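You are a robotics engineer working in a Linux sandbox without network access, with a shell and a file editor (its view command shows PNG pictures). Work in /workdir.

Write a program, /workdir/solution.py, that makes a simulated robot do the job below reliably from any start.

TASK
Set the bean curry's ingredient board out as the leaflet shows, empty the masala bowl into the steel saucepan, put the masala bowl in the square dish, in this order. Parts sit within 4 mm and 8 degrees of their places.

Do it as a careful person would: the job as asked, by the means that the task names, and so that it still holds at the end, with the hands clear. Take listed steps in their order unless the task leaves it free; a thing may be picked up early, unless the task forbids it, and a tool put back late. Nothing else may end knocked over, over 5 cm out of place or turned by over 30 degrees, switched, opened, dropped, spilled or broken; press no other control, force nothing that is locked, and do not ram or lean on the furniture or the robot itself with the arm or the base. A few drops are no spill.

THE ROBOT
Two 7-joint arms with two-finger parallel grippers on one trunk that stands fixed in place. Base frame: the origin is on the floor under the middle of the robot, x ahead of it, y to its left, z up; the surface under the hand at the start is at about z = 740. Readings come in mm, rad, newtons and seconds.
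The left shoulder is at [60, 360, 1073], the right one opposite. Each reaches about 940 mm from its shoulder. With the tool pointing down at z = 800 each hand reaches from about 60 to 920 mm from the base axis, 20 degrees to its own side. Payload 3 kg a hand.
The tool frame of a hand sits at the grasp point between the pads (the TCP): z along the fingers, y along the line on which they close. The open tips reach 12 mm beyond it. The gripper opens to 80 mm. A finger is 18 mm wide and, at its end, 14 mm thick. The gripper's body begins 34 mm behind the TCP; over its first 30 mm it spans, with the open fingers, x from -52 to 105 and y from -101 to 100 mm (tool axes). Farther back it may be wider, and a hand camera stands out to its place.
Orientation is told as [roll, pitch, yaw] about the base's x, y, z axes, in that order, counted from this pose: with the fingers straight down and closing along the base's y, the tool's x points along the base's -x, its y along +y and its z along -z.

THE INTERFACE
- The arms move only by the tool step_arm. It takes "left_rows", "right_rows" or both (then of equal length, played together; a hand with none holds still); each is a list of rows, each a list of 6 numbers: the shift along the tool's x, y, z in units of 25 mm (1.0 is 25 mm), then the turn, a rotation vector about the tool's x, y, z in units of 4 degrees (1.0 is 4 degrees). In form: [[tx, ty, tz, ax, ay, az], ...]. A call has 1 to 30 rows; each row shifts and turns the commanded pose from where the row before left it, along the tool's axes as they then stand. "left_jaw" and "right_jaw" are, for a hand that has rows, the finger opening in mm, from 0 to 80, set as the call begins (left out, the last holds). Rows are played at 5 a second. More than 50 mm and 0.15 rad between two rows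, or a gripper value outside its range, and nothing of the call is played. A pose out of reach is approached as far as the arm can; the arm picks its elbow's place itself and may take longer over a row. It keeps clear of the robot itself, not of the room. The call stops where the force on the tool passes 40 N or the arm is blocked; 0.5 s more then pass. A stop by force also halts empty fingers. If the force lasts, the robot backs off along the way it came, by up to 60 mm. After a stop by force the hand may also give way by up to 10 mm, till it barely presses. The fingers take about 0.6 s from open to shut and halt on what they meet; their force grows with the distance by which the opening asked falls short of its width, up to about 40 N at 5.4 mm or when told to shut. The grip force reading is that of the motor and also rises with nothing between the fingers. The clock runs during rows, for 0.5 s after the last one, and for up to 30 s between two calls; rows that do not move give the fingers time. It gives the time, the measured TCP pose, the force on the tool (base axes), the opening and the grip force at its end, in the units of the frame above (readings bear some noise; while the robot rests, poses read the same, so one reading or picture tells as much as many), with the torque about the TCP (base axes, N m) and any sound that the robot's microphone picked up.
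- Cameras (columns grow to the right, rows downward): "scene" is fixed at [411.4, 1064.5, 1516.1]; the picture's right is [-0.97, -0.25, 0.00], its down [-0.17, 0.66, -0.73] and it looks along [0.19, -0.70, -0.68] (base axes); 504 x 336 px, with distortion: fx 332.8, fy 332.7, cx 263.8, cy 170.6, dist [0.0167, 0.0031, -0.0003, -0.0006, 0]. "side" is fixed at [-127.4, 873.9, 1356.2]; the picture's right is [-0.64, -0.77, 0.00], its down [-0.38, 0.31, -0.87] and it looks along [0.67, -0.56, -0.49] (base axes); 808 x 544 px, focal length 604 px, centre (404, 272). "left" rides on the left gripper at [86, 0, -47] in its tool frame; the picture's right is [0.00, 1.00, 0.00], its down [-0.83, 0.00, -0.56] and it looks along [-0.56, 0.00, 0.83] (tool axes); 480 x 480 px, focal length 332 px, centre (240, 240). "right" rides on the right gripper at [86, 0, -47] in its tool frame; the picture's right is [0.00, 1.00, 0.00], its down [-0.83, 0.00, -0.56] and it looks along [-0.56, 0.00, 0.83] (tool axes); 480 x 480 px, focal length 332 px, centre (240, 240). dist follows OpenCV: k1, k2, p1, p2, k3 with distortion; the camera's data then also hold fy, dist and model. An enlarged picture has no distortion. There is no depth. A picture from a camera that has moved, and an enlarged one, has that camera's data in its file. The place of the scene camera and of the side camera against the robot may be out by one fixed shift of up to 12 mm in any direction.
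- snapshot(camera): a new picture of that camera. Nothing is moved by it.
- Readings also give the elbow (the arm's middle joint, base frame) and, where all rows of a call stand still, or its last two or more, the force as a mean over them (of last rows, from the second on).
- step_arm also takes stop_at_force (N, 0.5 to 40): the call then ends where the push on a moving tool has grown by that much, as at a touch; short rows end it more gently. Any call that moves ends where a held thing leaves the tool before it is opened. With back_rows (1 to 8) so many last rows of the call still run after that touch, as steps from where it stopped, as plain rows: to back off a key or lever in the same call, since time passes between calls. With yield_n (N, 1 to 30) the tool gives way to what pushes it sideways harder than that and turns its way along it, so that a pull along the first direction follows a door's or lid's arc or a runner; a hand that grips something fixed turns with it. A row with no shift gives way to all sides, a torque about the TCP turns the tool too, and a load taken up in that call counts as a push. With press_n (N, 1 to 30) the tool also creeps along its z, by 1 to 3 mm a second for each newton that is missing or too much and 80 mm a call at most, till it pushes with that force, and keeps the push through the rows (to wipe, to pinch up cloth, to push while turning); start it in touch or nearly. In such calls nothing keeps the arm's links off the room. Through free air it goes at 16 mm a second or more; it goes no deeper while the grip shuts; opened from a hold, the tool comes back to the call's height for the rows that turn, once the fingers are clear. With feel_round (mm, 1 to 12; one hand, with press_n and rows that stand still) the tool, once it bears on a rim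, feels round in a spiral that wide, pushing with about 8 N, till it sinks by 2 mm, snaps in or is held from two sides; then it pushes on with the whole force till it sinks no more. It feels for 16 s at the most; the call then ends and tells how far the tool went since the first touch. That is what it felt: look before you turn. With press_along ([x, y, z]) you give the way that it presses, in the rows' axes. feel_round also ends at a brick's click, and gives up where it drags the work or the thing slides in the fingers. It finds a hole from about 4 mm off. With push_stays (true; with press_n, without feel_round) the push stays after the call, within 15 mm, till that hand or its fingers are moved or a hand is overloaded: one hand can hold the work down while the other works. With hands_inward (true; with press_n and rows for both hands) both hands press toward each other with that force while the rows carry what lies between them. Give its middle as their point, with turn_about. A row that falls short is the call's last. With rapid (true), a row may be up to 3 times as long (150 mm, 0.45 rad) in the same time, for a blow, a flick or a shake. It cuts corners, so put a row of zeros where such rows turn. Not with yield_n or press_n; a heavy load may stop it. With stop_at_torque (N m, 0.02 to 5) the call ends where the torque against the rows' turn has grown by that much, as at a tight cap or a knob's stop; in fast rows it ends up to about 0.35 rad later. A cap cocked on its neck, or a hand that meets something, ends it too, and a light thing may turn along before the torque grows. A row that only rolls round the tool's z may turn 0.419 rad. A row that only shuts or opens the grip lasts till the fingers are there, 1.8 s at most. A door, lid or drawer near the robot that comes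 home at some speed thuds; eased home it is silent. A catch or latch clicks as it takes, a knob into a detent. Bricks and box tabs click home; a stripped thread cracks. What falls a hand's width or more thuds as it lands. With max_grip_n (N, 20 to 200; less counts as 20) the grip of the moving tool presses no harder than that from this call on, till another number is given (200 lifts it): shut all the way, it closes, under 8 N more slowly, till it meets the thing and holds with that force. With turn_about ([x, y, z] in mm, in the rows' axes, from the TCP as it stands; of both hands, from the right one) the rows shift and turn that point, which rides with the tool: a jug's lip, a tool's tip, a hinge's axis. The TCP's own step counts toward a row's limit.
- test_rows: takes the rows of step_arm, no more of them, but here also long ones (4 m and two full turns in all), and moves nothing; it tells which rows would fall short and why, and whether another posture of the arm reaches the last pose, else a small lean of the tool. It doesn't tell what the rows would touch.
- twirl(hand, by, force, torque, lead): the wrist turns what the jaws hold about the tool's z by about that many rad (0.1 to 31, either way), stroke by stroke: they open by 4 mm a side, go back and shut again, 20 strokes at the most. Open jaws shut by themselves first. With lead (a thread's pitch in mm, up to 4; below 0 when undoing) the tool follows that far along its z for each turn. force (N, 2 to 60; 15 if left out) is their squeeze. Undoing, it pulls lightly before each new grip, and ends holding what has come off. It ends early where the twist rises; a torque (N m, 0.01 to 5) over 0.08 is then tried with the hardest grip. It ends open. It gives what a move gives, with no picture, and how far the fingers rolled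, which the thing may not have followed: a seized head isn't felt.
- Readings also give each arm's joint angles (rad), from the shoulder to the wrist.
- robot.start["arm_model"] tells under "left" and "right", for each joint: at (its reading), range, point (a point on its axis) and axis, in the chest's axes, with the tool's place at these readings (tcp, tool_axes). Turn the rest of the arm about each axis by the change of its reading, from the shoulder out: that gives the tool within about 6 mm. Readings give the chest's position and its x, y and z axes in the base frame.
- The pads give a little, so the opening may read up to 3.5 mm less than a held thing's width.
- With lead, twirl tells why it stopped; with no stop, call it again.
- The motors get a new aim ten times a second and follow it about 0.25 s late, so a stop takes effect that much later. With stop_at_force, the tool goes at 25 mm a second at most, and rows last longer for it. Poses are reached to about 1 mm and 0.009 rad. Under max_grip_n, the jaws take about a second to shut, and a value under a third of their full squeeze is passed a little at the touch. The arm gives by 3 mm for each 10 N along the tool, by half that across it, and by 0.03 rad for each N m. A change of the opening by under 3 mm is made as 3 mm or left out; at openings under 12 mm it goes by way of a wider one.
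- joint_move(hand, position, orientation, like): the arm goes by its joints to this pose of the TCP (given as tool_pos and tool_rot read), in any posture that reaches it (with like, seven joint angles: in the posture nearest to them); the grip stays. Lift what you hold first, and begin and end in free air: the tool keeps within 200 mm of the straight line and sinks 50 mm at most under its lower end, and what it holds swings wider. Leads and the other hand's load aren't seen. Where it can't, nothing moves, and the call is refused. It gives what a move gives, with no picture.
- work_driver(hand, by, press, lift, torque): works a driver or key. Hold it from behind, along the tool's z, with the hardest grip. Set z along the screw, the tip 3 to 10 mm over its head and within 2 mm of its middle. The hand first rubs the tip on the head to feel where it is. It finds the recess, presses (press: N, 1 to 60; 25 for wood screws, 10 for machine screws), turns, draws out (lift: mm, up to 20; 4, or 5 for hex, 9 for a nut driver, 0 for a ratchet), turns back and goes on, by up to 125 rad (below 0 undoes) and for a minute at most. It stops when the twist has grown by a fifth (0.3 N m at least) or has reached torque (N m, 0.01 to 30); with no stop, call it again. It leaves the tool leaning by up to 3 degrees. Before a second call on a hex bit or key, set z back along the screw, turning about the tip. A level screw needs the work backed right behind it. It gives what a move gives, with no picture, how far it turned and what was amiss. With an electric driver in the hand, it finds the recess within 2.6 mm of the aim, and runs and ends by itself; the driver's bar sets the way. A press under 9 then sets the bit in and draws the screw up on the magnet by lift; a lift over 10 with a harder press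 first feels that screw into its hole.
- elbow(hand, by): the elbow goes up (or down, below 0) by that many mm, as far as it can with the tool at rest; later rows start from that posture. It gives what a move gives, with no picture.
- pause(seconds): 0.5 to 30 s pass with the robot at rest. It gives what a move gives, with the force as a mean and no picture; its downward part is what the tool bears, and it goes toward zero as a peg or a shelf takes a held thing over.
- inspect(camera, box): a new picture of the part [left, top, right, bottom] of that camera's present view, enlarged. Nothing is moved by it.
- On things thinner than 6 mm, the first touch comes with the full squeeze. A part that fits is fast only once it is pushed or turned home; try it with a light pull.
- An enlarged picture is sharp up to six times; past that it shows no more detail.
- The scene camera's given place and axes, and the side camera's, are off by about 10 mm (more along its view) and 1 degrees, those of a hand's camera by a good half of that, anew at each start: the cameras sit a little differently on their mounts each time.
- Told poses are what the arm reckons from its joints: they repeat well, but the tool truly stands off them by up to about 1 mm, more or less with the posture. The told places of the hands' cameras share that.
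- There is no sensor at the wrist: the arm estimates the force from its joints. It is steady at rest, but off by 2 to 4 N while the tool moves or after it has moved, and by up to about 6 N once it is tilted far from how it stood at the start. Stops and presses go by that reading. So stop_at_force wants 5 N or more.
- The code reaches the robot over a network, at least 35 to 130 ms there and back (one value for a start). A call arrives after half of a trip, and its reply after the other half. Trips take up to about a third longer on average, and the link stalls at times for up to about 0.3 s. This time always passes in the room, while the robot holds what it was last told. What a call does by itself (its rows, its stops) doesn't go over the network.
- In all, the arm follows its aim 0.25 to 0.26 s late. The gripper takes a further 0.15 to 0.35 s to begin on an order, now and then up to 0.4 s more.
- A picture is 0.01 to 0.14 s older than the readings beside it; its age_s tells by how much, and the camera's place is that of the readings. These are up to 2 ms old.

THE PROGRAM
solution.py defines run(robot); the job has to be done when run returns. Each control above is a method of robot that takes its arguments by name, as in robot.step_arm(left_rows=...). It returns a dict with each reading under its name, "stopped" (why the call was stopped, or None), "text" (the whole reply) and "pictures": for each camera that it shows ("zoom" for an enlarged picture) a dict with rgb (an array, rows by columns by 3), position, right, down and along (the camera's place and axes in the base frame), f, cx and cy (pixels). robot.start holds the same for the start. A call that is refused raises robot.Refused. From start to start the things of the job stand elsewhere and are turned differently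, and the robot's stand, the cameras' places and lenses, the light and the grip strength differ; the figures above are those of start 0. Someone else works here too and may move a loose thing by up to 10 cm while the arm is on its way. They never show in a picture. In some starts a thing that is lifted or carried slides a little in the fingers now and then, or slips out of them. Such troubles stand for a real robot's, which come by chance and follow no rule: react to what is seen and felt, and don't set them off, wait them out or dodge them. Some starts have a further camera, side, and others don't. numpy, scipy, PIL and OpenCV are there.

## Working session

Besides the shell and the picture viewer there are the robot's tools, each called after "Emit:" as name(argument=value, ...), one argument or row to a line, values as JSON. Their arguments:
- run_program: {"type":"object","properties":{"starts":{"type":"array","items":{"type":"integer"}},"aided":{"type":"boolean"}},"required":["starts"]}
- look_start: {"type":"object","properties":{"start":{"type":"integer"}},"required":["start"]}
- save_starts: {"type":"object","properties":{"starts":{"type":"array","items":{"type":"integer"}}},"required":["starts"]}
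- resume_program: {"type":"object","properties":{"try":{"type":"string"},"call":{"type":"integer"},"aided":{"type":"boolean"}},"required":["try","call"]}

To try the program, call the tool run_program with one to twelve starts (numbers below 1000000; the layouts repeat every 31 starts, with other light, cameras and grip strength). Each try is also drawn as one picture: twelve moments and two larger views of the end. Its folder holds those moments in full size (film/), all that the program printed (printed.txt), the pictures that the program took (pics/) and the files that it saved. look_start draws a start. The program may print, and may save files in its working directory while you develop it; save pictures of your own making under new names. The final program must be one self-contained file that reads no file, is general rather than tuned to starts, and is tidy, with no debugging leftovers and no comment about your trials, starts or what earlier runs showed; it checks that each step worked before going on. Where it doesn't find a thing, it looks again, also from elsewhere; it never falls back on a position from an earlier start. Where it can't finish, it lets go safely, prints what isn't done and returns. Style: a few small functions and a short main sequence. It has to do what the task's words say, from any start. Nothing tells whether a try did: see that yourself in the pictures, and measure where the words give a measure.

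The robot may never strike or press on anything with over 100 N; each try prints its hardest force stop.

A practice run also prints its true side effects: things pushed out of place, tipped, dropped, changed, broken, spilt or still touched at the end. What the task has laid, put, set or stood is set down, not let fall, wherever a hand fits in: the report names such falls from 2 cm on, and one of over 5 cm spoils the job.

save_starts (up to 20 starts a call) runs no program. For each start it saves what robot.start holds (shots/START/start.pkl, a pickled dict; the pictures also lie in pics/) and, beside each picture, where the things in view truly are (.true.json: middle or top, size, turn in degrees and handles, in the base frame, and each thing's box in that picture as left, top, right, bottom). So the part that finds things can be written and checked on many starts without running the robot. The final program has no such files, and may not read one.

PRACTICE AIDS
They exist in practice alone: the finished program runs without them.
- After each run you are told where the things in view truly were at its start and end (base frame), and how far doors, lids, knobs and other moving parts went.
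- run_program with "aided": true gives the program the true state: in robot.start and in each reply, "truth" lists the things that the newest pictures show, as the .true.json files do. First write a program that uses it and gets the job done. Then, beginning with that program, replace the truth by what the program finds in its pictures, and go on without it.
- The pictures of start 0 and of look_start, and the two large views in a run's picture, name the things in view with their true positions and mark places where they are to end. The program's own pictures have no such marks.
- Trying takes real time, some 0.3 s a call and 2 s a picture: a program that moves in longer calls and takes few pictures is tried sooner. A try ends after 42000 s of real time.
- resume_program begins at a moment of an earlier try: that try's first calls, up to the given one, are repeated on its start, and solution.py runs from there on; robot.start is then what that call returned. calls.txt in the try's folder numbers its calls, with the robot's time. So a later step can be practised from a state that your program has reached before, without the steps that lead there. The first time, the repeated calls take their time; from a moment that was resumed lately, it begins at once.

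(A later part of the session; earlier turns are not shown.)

```bash
cd /workdir; ls -la; cat build.sh; wc -l p*.py
```

```text
total 376
drwxr-xr-x  9 agent agent  4096 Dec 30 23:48 .
drwxr-xr-x 22 root  root   4096 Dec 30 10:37 ..
drwxr-xr-x  2 agent agent  4096 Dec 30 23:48 __pycache__
-rwxr-xr-x  1 agent agent   257 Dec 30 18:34 build.sh
drwxr-xr-x  2 agent agent  4096 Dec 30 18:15 data
-rw-r--r--  1 agent agent  1878 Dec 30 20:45 dev.py
-rw-r--r--  1 agent agent   826 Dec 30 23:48 e1.py
-rw-r--r--  1 agent agent   280 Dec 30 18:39 ed.py
-rwxr-xr-x  1 agent agent   657 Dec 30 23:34 ev.sh
-rw-r--r--  1 agent agent  3512 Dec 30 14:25 exp1.py
-rw-r--r--  1 agent agent  2389 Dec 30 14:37 exp2.py
-rw-r--r--  1 agent agent  5393 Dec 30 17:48 exp3.py
-rw-r--r--  1 agent agent  2761 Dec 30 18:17 f_edge.py
-rw-r--r--  1 agent agent  5036 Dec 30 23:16 fake.py
-rw-r--r--  1 agent agent   176 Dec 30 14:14 fix5_left.npy
-rw-r--r--  1 agent agent  2106 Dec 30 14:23 leaflets.pkl
-rw-r--r--  1 agent agent  2352 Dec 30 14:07 lib0.py
-rw-r--r--  1 agent agent  2865 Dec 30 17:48 lib1.py
-rw-r--r--  1 agent agent  2143 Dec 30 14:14 m_board.py
-rw-r--r--  1 agent agent  1945 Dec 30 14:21 m_col.py
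-rw-r--r--  1 agent agent   524 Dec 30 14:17 m_leaf.py
-rw-r--r--  1 agent agent  2165 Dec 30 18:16 m_prof.py
-rw-r--r--  1 agent agent  1101 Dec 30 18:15 mkdata.py
-rwxr-xr-x  1 agent agent   191 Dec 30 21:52 n.sh
-rw-r--r--  1 agent agent  3166 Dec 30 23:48 p1_head.py
-rw-r--r--  1 agent agent  8085 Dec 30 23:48 p2_models.py
-rw-r--r--  1 agent agent 13658 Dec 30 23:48 p3_vision.py
-rw-r--r--  1 agent agent 12890 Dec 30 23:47 p4_plan.py
-rw-r--r--  1 agent agent  4402 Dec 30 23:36 p5_arm.py
-rw-r--r--  1 agent agent 18317 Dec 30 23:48 p6_task.py
-rw-r--r--  1 agent agent  4432 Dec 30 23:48 p9_dev.py
drwxr-xr-x  2 agent agent  4096 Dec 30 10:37 pics
-rw-r--r--  1 agent agent  5555 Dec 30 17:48 plan0.py
drwxr-xr-x 58 agent agent  4096 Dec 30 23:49 runs
drwxr-xr-x 33 agent agent  4096 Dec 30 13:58 shots
-rw-r--r--  1 agent agent 65964 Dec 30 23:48 solution.py
drwxr-xr-x  3 agent agent  4096 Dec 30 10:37 start0
-rw-r--r--  1 agent agent   708 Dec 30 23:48 t1.py
-rw-r--r--  1 agent agent  1097 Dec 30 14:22 t_cal.py
-rw-r--r--  1 agent agent  2474 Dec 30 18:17 t_edge.py
-rw-r--r--  1 agent agent   573 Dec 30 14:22 t_find.py
-rw-r--r--  1 agent agent  1037 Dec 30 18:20 t_fine.py
-rw-r--r--  1 agent agent  1765 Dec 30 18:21 t_hover.py
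-rw-r--r--  1 agent agent   611 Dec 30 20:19 t_lie.py
-rw-r--r--  1 agent agent  1415 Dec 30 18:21 t_more.py
-rw-r--r--  1 agent agent   724 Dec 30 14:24 t_plan.py
-rw-r--r--  1 agent agent  1243 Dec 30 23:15 t_plan2.py
-rw-r--r--  1 agent agent   840 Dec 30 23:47 t_plan3.py
-rw-r--r--  1 agent agent  1434 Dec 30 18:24 t_sight.py
-rw-r--r--  1 agent agent  1041 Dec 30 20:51 t_survey.py
-rw-r--r--  1 agent agent   777 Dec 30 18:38 t_why.py
-rw-r--r--  1 agent agent   813 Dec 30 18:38 t_why2.py
-rw-r--r--  1 agent agent  1564 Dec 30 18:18 util.py
drwxr-xr-x  2 agent agent  4096 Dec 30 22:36 v
-rw-r--r--  1 agent agent  1327 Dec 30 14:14 vis0.py
-rw-r--r--  1 agent agent  8399 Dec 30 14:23 vis1.py
-rw-r--r--  1 agent agent   702 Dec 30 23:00 x_test.py
-rw-r--r--  1 agent agent  1014 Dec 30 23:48 x_topple.py
#!/bin/bash
# build.sh [dev] [extra file]
cd /workdir; cat p1_head.py p2_models.py p3_vision.py p4_plan.py p5_arm.py p6_task.py > solution.py
if [ "$1" = dev ]; then cat p9_dev.py $2 >> solution.py; fi
python3 -m py_compile solution.py && wc -l solution.py
   99 p1_head.py
  129 p2_models.py
  270 p3_vision.py
  250 p4_plan.py
   98 p5_arm.py
  407 p6_task.py
   59 p9_dev.py
   94 plan0.py
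 1406 total
```

```bash
cd /workdir; cat p1_head.py p2_models.py
```

```text
"""Set out the curry's ingredient board, empty the masala into the pan, put its bowl in the dish.

Units are mm and degrees in the base frame. A pose is [x, y, z, yaw, lean]: a turn about the
vertical, then a tilt about the turned y axis. A thing's pose is that of the middle of its foot.
"""
import copy

import cv2
import numpy as np
from scipy.optimize import least_squares
from scipy.spatial import ConvexHull
from scipy.spatial.transform import Rotation

RNG = np.random.default_rng(0)
TABLE = 740.0


class Trouble(Exception):
    """A step did not work."""


class BoardMoved(Trouble):
    """The board has to be found again."""


# ---------------------------------------------------------------- geometry

def axes(poses):
    """Rotation matrices of one or many poses."""
    return Rotation.from_euler('ZY', np.asarray(poses, float)[..., 3:5], degrees=True).as_matrix()


def placed(points, poses):
    """Points (n, 3) of a thing's own frame, in the base frame at each of the poses."""
    poses = np.asarray(poses, float)
    return np.asarray(points, float) @ np.swapaxes(axes(poses), -1, -2) + poses[..., None, :3]


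def shifted(pose, x=0.0, y=0.0, z=0.0):
    """The pose, moved along its own axes."""
    return np.r_[placed([[x, y, z]], pose)[0], pose[3:]]


def raised(poses, by):
    return np.asarray(poses, float) + [0, 0, by, 0, 0]


def wrapped(angle):
    return (angle + 180) % 360 - 180


def grid(*ranges):
    return np.stack(np.meshgrid(*ranges, indexing='ij'), -1).reshape(-1, len(ranges)).astype(float)


def ring(radius, z, count=8, x=0, y=0, start=0):
    a = np.radians(start) + np.linspace(0, 2 * np.pi, count, endpoint=False)
    return np.c_[x + radius * np.cos(a), y + radius * np.sin(a), np.full(count, float(z))]


def disc(radius, z, x=0):
    return np.vstack([ring(radius, z, 7, x), ring(radius / 2, z, 3, x)])


def wall(radius, low, high):
    return np.vstack([ring(radius, low), ring(radius, high, start=22)])


def frame(a, b, z):
    return np.vstack([grid(np.linspace(-a, a, 5) * .85, [-b, b], [z]),
                      grid([-a, a], np.linspace(-b, b, 4) * .85, [z])])


def sheet(across, up):
    """Points on the face of the leaning leaflet."""
    return grid(across, up) @ [[1, 0, 0], [0, .574, .819]]


def hoop(radius, z, count=36, x=0, y=0):
    """Short strokes (n, 2, 3) round a circle."""
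    return np.stack([ring(radius, z, count, x, y), ring(radius, z, count, x, y, .5)], 1)


def strokes(corners, step=6):
    """Short strokes (n, 2, 3) along a chain of lines."""
    out = []
    for a, b in zip(np.array(corners[:-1], float), np.array(corners[1:], float)):
        length = np.linalg.norm(b - a)
        middles = np.linspace(a, b, 2 * max(1, int(length / step)) + 1)[1::2]
        out += [(p, p + .2 * (b - a) / length) for p in middles]
    return np.array(out)


def oblong(a, b, corner, z, step):
    """Strokes along the straight sides of a rectangle with round corners, clockwise."""
    u, v = a - corner, b - corner
    sides = [(-u, b, u, b), (a, v, a, -v), (u, -b, -u, -b), (-a, -v, -a, v)]
    return np.vstack([strokes([(x0, y0, z), (x1, y1, z)], step) for x0, y0, x1, y1 in sides])


# ---------------------------------------------------------------- the things

# The leaflet's order, and each place on the board.
PLACES = {'pepper': (-47, 84), 'oil': (-129, 84), 'jug': (119, 84), 'salt': (31, 84),
          'butter beans': (-43, -4), 'chickpeas': (-129, -4), 'chilli': (129, -4),
          'baked beans': (43, -4), 'spoon': (0, -86)}
POTS = ('butter beans', 'chickpeas', 'baked beans')
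POINTING = ('jug', 'spoon')                         # their turn on the board matters
TALL = ('pepper', 'oil', 'salt', 'jug', *POTS)      # can be stood up again if they fall over
BOARD_TOP, POCKET_FLOOR, DISH_FLOOR = 18, 11, 4
POCKET_RADIUS = {'pepper': 21.5, 'oil': 21, 'jug': 26, 'salt': 20.5, 'chilli': 25.4,
                 **dict.fromkeys(POTS, 26.4)}

# Height of the grasp over the foot, and the width there.
GRIP = {'pepper': (86, 39), 'oil': (100, 21), 'jug': (58, 54), 'salt': (47, 37), 'chilli': (24, 55),
        'bowl': (27, 57), 'spoon': (14.5, 13), **dict.fromkeys(POTS, (37, 56))}

# Room that a thing takes up, as upright cylinders (x, radius, height).
SOLID = {'pepper': [(0, 20.5, 103), (0, 6, 111)], 'oil': [(0, 20, 76), (0, 15, 86), (0, 11, 114)],
         'jug': [(0, 28, 75), (34, 6, 68), (42, 6, 68), (-27, 6, 75)], 'salt': [(0, 19.5, 72)],
         'chilli': [(0, 28, 30)], 'bowl': [(0, 29, 35)], 'dish': [(0, 60, 12)],
         'spoon': [(x, 7, 14) for x in range(-113, 70, 14)] + [(85, 21, 14), (99, 21, 14)],
         'pan': [(0, 84, 112)] + [(x, 15, 125) for x in range(90, 215, 20)],
         **dict.fromkeys(POTS, [(0, 29, 50)])}

# Outlines of round things, as cones (radius and height below, radius and height above, rim shows).
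CONES = {'pepper': [(19.8, 0, 19.5, 26, 0), (16, 46, 19, 70, 0), (19, 82, 18.7, 94, 1), (4, 105, 3.5, 110, 1)],
         'oil': [(20, 2, 19.8, 30, 0), (18, 34, 18, 62, 1), (10, 99.5, 9.9, 113.5, 1)],
         'jug': [(25, 1.5, 27.7, 74, 1), (21.8, 4, 24, 57, 1)],
         'salt': [(19.5, 2, 19.2, 36, 0), (15.3, 43, 15.5, 44, 0), (15.8, 50.5, 14, 69, 1)],
         'chilli': [(23.8, 1, 27.5, 29.5, 1), (24.6, 29, 24.6, 29, 1)],
         'bowl': [(23, 1, 29, 35, 1), (21, 7, 21, 7, 1)],
         'pan': [(77, 90, 77, 90, 1)],
         **dict.fromkeys(POTS, [(24.7, 1, 28.9, 49, 1), (25.8, 49, 25.8, 49, 1)])}
SLOT = [(-122.5, -94.2), (57, -94.2), (57, -109), (122.5, -109), (122.5, -63), (57, -63), (57, -77.8),
        (-122.5, -77.8), (-122.5, -94.2)]
EDGES = {'board': np.vstack([hoop(r, BOARD_TOP, 36, *PLACES[n]) for n, r in POCKET_RADIUS.items()]
                            + [strokes([(*p, BOARD_TOP) for p in SLOT]), oblong(180, 122, 15, BOARD_TOP, 9)]),
         'spoon': np.vstack([strokes([(63, 5.6, 7), (-40, 6.8, 7), (-120.7, 6.8, 7), (-120.7, -6.8, 7),
                                      (-40, -6.8, 7), (63, -5.6, 7)], 8),
                             hoop(21, 11.5) * [1.37, 1, 1] + [91.2, 0, 0]]),
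         'dish': np.vstack([oblong(49.5, 49.5, 22, 11, 5), oblong(46, 46, 22, 11.5, 5)])}
JUG_HANDLE = strokes([(29, 3.4, 66), (45, 3.4, 64), (46.5, 0, 62), (45, -3.4, 64), (29, -3.4, 66)], 1.5)

# Colours are log(red / green), log(blue / green) and log(brightness), less those of the table.
# A patch is seen from above ('top'), from the side that it faces ('wall'), or lacks the colour ('not').
GREEN, WOOD, WHITE, STEEL = (0, 0, -.1), (.41, -.24, .15), (.18, .1, .2), (.17, .12, -.6)


def pot_patches(outside, beans):
    return [(wall(27, 15, 40), outside, 'wall'), (disc(16, 42), beans, 'top'), (ring(40, 50), beans, 'not')]


PATCHES = {
    'pepper': [(wall(19, 12, 55), (.25, -.06, -1.06), 'wall'), (ring(14, 97), (.33, .02, -.85), 'top'),
               (ring(34, 90), (.25, -.02, -1), 'not')],
    'oil': [(wall(18, 15, 42), (.25, -.47, -.34), 'wall'), (disc(13, 62), (.32, -.65, -.05), 'top'),
            (disc(6, 114), (.41, -.16, .06), 'top'), (ring(30, 62), (.35, -.6, -.15), 'not')],
    'jug': [(wall(22, 15, 45), (.42, -.02, -.46), 'wall'), (disc(18, 58), (.78, -.12, -.25), 'top'),
            (ring(38, 58), (.6, -.1, -.3), 'not')],
    'salt': [(wall(18, 12, 36), (.18, .06, -.09), 'wall'), (disc(10, 70), (.19, .17, .3), 'top'),
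             (ring(32, 60), WHITE, 'not')],
    'butter beans': pot_patches((-.08, .27, -.58), (.34, -.19, .14)),
    'chickpeas': pot_patches((.27, -.42, -.37), (.46, -.69, -.09)),
    'baked beans': pot_patches((.12, .07, -.09), (.57, -.23, -.09)),
    'chilli': [(wall(26, 8, 22), (-.04, -.04, -.45), 'wall'), (disc(15, 22), (.62, -.12, -.75), 'top'),
               (ring(25.5, 30, 12), (.14, .08, -.05), 'top'), (ring(40, 30), (.5, -.1, -.6), 'not')],
    'spoon': [(disc(14, 8, 92), WOOD, 'top'), (grid(range(-110, 60, 20), [0], [10]), WOOD, 'top'),
              (np.vstack([grid(range(-110, 60, 40), [-16, 16], [7]), grid([-130, 130], [0], [7]),
                          grid([92], [-29, 29], [7])]), WOOD, 'not')],
    'bowl': [(disc(15, 10), (.63, -.32, -.73), 'top'), (ring(30, 10, 12), (.03, .02, -.12), 'top')],
    'dish': [(disc(34, 4), (.19, .16, .43), 'top'), (ring(70, 0, 12), GREEN, 'top')],
    'pan': [(disc(35, 16), (.22, -.14, .3), 'top'), (ring(72, 90, 12), STEEL, 'top'),
            (ring(100, 100, 12), STEEL, 'not'), (grid(range(120, 200, 12), [0], [100]), (.15, .12, -1.1), 'top')],
    'board': [(frame(170, 114, 18), WOOD, 'top'), (frame(192, 134, 18), WOOD, 'not')],
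    'leaflet': [(sheet(np.linspace(-200, 200, 11), [5, 22]), WHITE, 'top'),
                (sheet([-203, 203], range(20, 200, 30)), WHITE, 'top'),
                (grid(np.linspace(-200, 200, 11), [-12], [0]), GREEN, 'top'),
                (sheet([-225, 225], [5, 30, 60]), GREEN, 'top')],
}

# For long things: the patches of a round part that is sought first, and its place along the thing.
ANYWHERE = {'board': grid(range(400, 850, 22), range(-300, 450, 22), [TABLE], range(-180, 0, 15), [0]),
            'leaflet': grid(range(650, 1150, 14), range(-300, 600, 25), [TABLE], range(-114, -60, 8), [0])}
MARKS = {'spoon': ([(disc(14, 8), WOOD, 'top'), (ring(32, 7), WOOD, 'not')], 92), 'pan': (PATCHES['pan'][:3], 0)}
SEARCH_ORDER = ('dish', 'pan', 'spoon', 'oil', 'jug', 'bowl', 'chickpeas', 'baked beans', 'butter beans',
                'chilli', 'salt', 'pepper')          # those that are hardest to mistake come first
LEEWAY = {'spoon': (10, 3), 'dish': (14, 45), 'pan': (22, 0)}      # shift and turn that colours leave open
FALLEN_COLOUR = {'baked beans': (.22, .14, 0)}
LEAST_SHARPNESS = {'bowl': .4, 'jug': .55, 'pan': .5}


def side_patches(name):
    """The patches of a thing that lies on its side on the table."""
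    (_, radius, height), colour = SOLID[name][0], FALLEN_COLOUR.get(name, PATCHES[name][0][1])
    along = np.linspace(8, .8 * height - 4, 5)
    back = grid([-.8 * radius], [-.5 * radius, 0, .5 * radius], along)
    return [(back, colour, 'top'), (back, GREEN, 'not'), (grid([0], [-radius - 8, radius + 8], along), GREEN, 'top')]


def place_of(name, board):
    return shifted(board, *PLACES[name], POCKET_FLOOR)


def body(name, margin=0):
    """Points on a thing's hull in its own frame, sixteen for each of its convex parts."""
    if name == 'leaflet':
        face = sheet([-215 - margin, 215 + margin], np.linspace(-margin, 330, 4))
        return np.vstack([face, face * [1, 1, 0]])
    return np.vstack([ring(r + margin, z, x=x) for x, r, top in SOLID[name] for z in (0, top)])


def over_board(poses, board):
    return (abs((poses[..., :3] - board[:3]) @ axes(board))[..., :2] < [180, 122]).all(-1)


def resting(name, poses, world):
    """The poses at the height of what lies under them."""
    poses = np.array(poses, float)
    floor = BOARD_TOP * over_board(poses, world['board'])
    if name in PLACES:
        off = np.linalg.norm((poses - place_of(name, world['board']))[..., :2], axis=-1)
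        floor = np.where(off < 8, POCKET_FLOOR, floor)
    if name == 'bowl' and 'dish' in world:
        floor = np.where(np.linalg.norm((poses - world['dish'])[..., :2], axis=-1) < 25, DISH_FLOOR, floor)
    poses[..., 2] = TABLE + floor + SOLID[name][0][1] * (poses[..., 4] > 45)
    return poses
```

```bash
cd /workdir; cat p3_vision.py
```

```text
# ---------------------------------------------------------------- seeing

CAMERA = np.array([-86.0, 0, 47])                                        # in the frame of the hand's pose
CAMERA_AXES = np.array([[0, .827, .563], [1, 0, 0], [0, .563, -.827]])   # right, down, along as columns
WINDOWS = (7, 4, 2.5, 2)                                                 # how far an edge is sought, in pixels
WIDE_WINDOWS = (20, 12) + WINDOWS
SIDEWAYS, FLAT, WITH_MOUNT = [1, 2], [0, 1, 2], [*range(9)]              # what a fit of the board may change


def sample(image, pixels):
    flat = pixels.reshape(-1, 2).astype(np.float32)
    padded = np.resize(flat, (len(flat) // 1024 + 1, 1024, 2))
    out = cv2.remap(image, padded, None, cv2.INTER_LINEAR, borderValue=0)
    return out.reshape(-1, image.shape[2])[:len(flat)].reshape(*pixels.shape[:-1], -1)


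class View:
    """A hand camera's picture: its colours against the table's, its slopes and its place."""

    def __init__(self, picture, opening, mount, green=None):
        self.focal, self.centre = picture['f'], np.array([picture['cx'], picture['cy']]) - .5
        self.told = np.array(picture['position'], float), Rotation.from_matrix(
            np.c_[picture['right'], picture['down'], picture['along']])
        self.remount(mount)
        log = np.log(cv2.GaussianBlur(picture['rgb'].astype(np.float32), (0, 0), 1.0) + 12)
        self.slopes = [cv2.Sobel(log, -1, *way) / 8 for way in ((1, 0), (0, 1))]
        tint = log @ np.float32([[1, 0, 1 / 3], [-1, -1, 1 / 3], [0, 1, 1 / 3]])
        if green is None:
            green = np.median(tint[tint[..., 0] < np.percentile(tint[..., 0], 30)], 0)
        table = tint[(abs(tint - green) < [.06, .08, 1]).all(-1)]
        self.green = np.median(table, 0) if len(table) > 5000 else green
        self.free = np.ones((*log.shape[:2], 1), np.float32)
        self.tint = tint - self.green
        for side in (-1, 1):
            finger = [(x, side * (opening / 2 + y), z) for x in (-11, 11)
                      for y, z in ((-1, -13), (15, -13), (-1, 8), (28, 24), (5, 34))]
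            self.hide([(finger - CAMERA) @ CAMERA_AXES @ self.axes.T + self.position])

    def remount(self, mount):
        """Correct the told place by a shift and a turn in the camera's own frame."""
        position, turn = self.told
        self.position = position + turn.apply(mount[:3])
        self.axes = (turn * Rotation.from_rotvec(mount[3:], degrees=True)).as_matrix()
        return self

    def project(self, points):
        rays = (points - self.position) @ self.axes
        return rays[..., :2] / np.maximum(rays[..., 2:], 1) * self.focal + self.centre

    def trace(self, edges, poses):
        """Pixels of the strokes at these poses, and their normals in the picture."""
        ends = self.project(placed(edges.reshape(-1, 3), poses))
        along = ends[..., 1::2, :] - ends[..., ::2, :]
        along /= np.linalg.norm(along, axis=-1, keepdims=True) + 1e-9
        return ends[..., ::2, :], along[..., ::-1] * [-1, 1]

    def hide(self, parts):
        """Leave out what these convex hulls (parts, points, 3) cover."""
        for points in parts:
            if ((points - self.position) @ self.axes[:, 2]).min() > 10:
                cv2.fillConvexPoly(self.free, cv2.convexHull(np.int32(self.project(points))), 0)

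    def without(self, things):
        """This view less what these things cover; the board stays."""
        view = copy.copy(self)
        view.free = self.free.copy()
        for name in things.keys() - {'board'}:
            view.hide(placed(body(name, 3), things[name]).reshape(-1, 16, 3))
        return view

    def shows(self, pixels):
        return sample(self.free, pixels)[..., 0] > .99


def likeness(patches, views, poses):
    """How well the colours agree with a thing at each pose, from 0 to about 1."""
    shares, stray = [], 0
    for points, colour, kind in patches:
        spots, hits, count = placed(points, poses), 0, 0
        for view in views:
            pixels = view.project(spots)
            seen = view.shows(pixels)
            if kind == 'wall':
                ray, out = view.position - spots, spots - placed(points * [0, 0, 1], poses)
                seen &= (ray * out).sum(-1) > .3 * np.linalg.norm(ray, axis=-1) * np.linalg.norm(out, axis=-1)
            miss = (((sample(view.tint, pixels) - np.float32(colour)) / np.float32([.13, .18, .42])) ** 2).sum(-1)
            hits, count = hits + (seen / (1 + miss ** 2)).sum(1), count + seen.sum(1)
        share = (hits + .5 * (kind == 'wall')) / (count + 1)
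        if kind == 'not':
            stray = stray + share
        else:
            shares.append(share + .03)
    return np.prod(shares, 0) ** (1 / len(shares)) * (1 - stray)


def outline(name, pose, view):
    """The strokes of a thing that this view can see, in the thing's frame."""
    eye = (view.position - pose[:3]) @ axes(pose)
    away, parts = np.hypot(*eye[:2]) + 1e-6, [EDGES[name]] if name in EDGES else []
    for r0, z0, r1, z1, rim in CONES.get(name, []):
        if rim:
            parts.append(hoop(r1, z1))
        if z1 > z0:
            graze, foot = (r0 + (r1 - r0) / (z1 - z0) * (eye[2] - z0)) / away, hoop(r0, z0)
            parts.append(foot[foot[:, 0, :2] @ eye[:2] > graze * r0 * away])
            for side in (-1, 1) if abs(graze) < .95 else ():
                a = np.arctan2(eye[1], eye[0]) + side * np.arccos(graze)
                parts.append(strokes([(r * np.cos(a), r * np.sin(a), z) for r, z in ((r0, z0), (r1, z1))], 4))
    edges = np.vstack(parts)
    shown = view.shows(view.trace(edges, pose)[0])
    return edges[shown & (shown.mean() > .3)]


def sharpness(edges, view, poses):
    """How clearly the picture has edges along these strokes, at each pose."""
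    if not len(edges):
        return np.zeros(len(poses))
    pixels, normal = view.trace(edges, poses)
    gx, gy = (sample(slope, pixels) for slope in view.slopes)
    nx, ny = normal[..., :1], normal[..., 1:]
    across, along = (np.linalg.norm(g, axis=-1) for g in (gx * nx + gy * ny, gx * ny - gy * nx))
    return np.log1p(np.maximum(across - 1.5 * along, 0) / .04).mean(1)


def search(score, poses, spread, keep=40, rounds=6):
    """The best pose and its score, by breeding the best of the given ones."""
    for i in range(rounds):
        best = poses[np.argsort(-score(poses))[:max(4, keep >> i)]]
        young = np.repeat(best, 30, 0)
        poses = np.vstack([best, young + RNG.normal(size=young.shape) * spread * .6 ** i])
    scores = score(poses)
    return poses[scores.argmax()], scores.max()


def refine(name, view, pose):
    """Fit the thing's outline near the pose; also gives how sharp it is."""
    reach, swing = (11, 16) if pose[4] else LEEWAY.get(name, (7, 0))
    edges, steps = outline(name, pose, view), np.arange(-reach, reach + .1, 1.25)
    poses = pose + grid(steps, steps, [0], np.unique(np.linspace(-swing, swing, 11)), [0])
    return search(lambda p: sharpness(edges, view, p), poses, np.array([.8, .8, 0, swing / 9, 0]), 12, 5)


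def find_large(name, views, poses):
    """The board or the leaflet by its colours, starting from these poses."""
    return search(lambda p: likeness(PATCHES[name], views, p), poses, np.array([10, 13, 0, 6, 0]))[0]


def table_top(views):
    """The table as an area: a function that tells how far inside it each spot lies."""
    spots = grid(range(250, 1150, 15), range(-900, 1000, 15), [TABLE], [0], [0])
    sides = ConvexHull(spots[likeness([(disc(10, 0), GREEN, 'top')], views, spots) > .8, :2]).equations
    return lambda spots: -(spots[:, :2] @ sides[:, :2].T + sides[:, 2]).max(1)


def near(pose, radius):
    return lambda spots: radius - np.linalg.norm((spots - pose)[:, :2], axis=1)


def find(name, views, world, area, lying=False):
    """The pose in this area that best fits a thing's colours, and its score."""
    patches = side_patches(name) if lying else PATCHES[name]
    mark, offset = ([(disc(10, 25), patches[0][1], 'top')], 25) if lying else MARKS.get(name, (None, 0))
    poses = grid(range(280, 1020, 9), range(-700, 850, 9), [TABLE], [0], [0])
    poses = resting(name, poses[area(poses) > -offset], world)
    if not len(poses):
        return world[name], 0.0
    if mark:
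        poses = poses[np.argsort(-likeness(mark, views, poses))[:60]]
        poses = (poses[:, None] + grid([0], [0], [0], range(0, 360, 4), [0])).reshape(-1, 5)
        poses[:, :3] = placed([[-offset, 0, 0]], poses)[:, 0]
        poses = resting(name, poses + [0, 0, 0, 0, 90 * lying], world)
    return search(lambda p: likeness(patches, views, p), poses, np.array([4, 4, 0, 3 * bool(mark), 0]))


def find_all(views, world, known, missed):
    """Find the things that are not known, each clear of those before it and of where it was missed."""
    table, found = table_top(views), {name: world[name] for name in ('leaflet', *known)}
    for name in sorted(SEARCH_ORDER, key=lambda name: name == missed):
        taken = {**found, name: world[name]} if name == missed else found

        def area(spots):
            return np.minimum(table(spots), gap(spots[:, :3], taken)) - 12

        if name not in known:
            fits = [find(name, views, world, area, lying) for lying in {False, name == missed and name in TALL}]
            found[name] = max(fits, key=lambda fit: fit[1])[0]
    return found


def best_fit(name, view, world, guesses, patches):
    """The guess whose outline and colours fit best, refined; None if none fits."""
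    others, fits = {other: world[other] for other in world.keys() & SOLID.keys() - {name}}, []
    for guess in guesses:
        pose, sharp = refine(name, view, resting(name, guess, world))
        shown = [patch for patch in patches
                 if patch[2] != 'not' and view.shows(view.project(placed(patch[0], pose))).any()]
        colour = likeness(shown, [view], pose[None])[0] if shown else 0
        if sharp > LEAST_SHARPNESS.get(name, .75) and colour > .2 and gap(shifted(pose, z=10)[:3], others) > -5:
            fits.append((sharp * min(colour, .4), pose))
    return max(fits, key=lambda fit: fit[0])[1] if fits else None


def sight(name, view, world):
    """The thing's exact pose at or near the place where it was last seen, upright or fallen; or None."""
    old = world[name]
    guesses = [old * [1, 1, 1, 1, 0]] + [find(name, [view], world, near(old, radius))[0] for radius in (25, 130)]
    pose = best_fit(name, view, world, guesses, PATCHES[name])
    if name in TALL and (pose is None or old[4]):
        fallen = sight_fallen(name, view.without(without(world, name)), world)
        pose = pose if fallen is None else fallen
    return pose


def sight_fallen(name, view, world):
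    old, middle = world[name], SOLID[name][0][2] * .45
    centre = shifted(find(name, [view], world, near(old, 160), lying=True)[0], z=middle)
    guesses = [shifted(centre + [0, 0, 0, turn, 0], z=-middle) for turn in range(0, 360, 30)]
    return best_fit(name, view, world, guesses + [old] * bool(old[4]), side_patches(name))


def sight_glass(name, view, world):
    """The same for the emptied bowl: a faint ring, sought only clear of other things' edges."""
    old, others = world[name], without(world, name)
    guesses = old + grid(range(-48, 49, 12), range(-48, 49, 12), [0], [0], [0])
    guesses = [old, *guesses[gap(raised(guesses, 5)[:, :3], others) > 40]]
    fits = [(*refine(name, view, resting(name, guess, world)), guess) for guess in guesses]
    fits = [(sharp, pose) for pose, sharp, guess in fits if sharp > .27 and abs(pose - guess)[:2].max() < 6.5]
    return max(fits, key=lambda fit: fit[0])[1] if fits else None


def jug_turn(view, pose):
    """The jug's pose with its handle's direction, and by how much that beats any other direction."""
    poses = np.r_[pose[:3], 0, 0] + grid([0], [0], [0], np.arange(0, 360, .5), [0])
    scores = sharpness(JUG_HANDLE, view, poses) * view.shows(view.project(placed([[38, 0, 66]], poses)))[:, 0]
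    best = scores.argmax()
    return poses[best], scores[best] - scores[abs(wrapped(poses[:, 3] - poses[best, 3])) > 20].max()


def fit_board(views, pose, windows, free):
    """Fit the board's edges by these of its shifts and turns; gives its pose, the mount and the share met."""
    state = np.zeros(9)

    def board():
        return shifted(pose, *state[:2]) + [0, 0, 0, state[2], 0]

    def traces():
        return [(view.remount(state[3:]) if free == WITH_MOUNT else view).trace(EDGES['board'], board())
                for view in views]

    def misses(values):
        state[free] = values
        return np.concatenate([((now - mark) * normal).sum(1)[clear]
                               for (now, _), (mark, normal, clear) in zip(traces(), marks)])

    for window in windows:
        marks, shown, steps = [], 0, np.arange(-window, window + .1, .25)
        for view, (pixels, normal) in zip(views, traces()):
            across = pixels[:, None] + steps[:, None] * normal[:, None]
            rise = sum(sample(view.slopes[i], across)[..., 0] * normal[:, i, None] for i in (0, 1))
            peak, seen = rise.argmax(1), view.shows(across).all(1)
            clear = seen & (rise.max(1) > .015) & (peak > 0) & (peak < len(steps) - 1)
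            marks.append((pixels + steps[peak, None] * normal, normal, clear))
            shown += seen.sum()
        if sum(mark[2].sum() for mark in marks) < 25:
            return pose, state[3:], 0.0
        fit = least_squares(misses, state[free], loss='cauchy', f_scale=window / 8, x_scale='jac', max_nfev=15)
        state[free] = fit.x
    return board(), state[3:], (abs(fit.fun) < 1.2).sum() / shown
```

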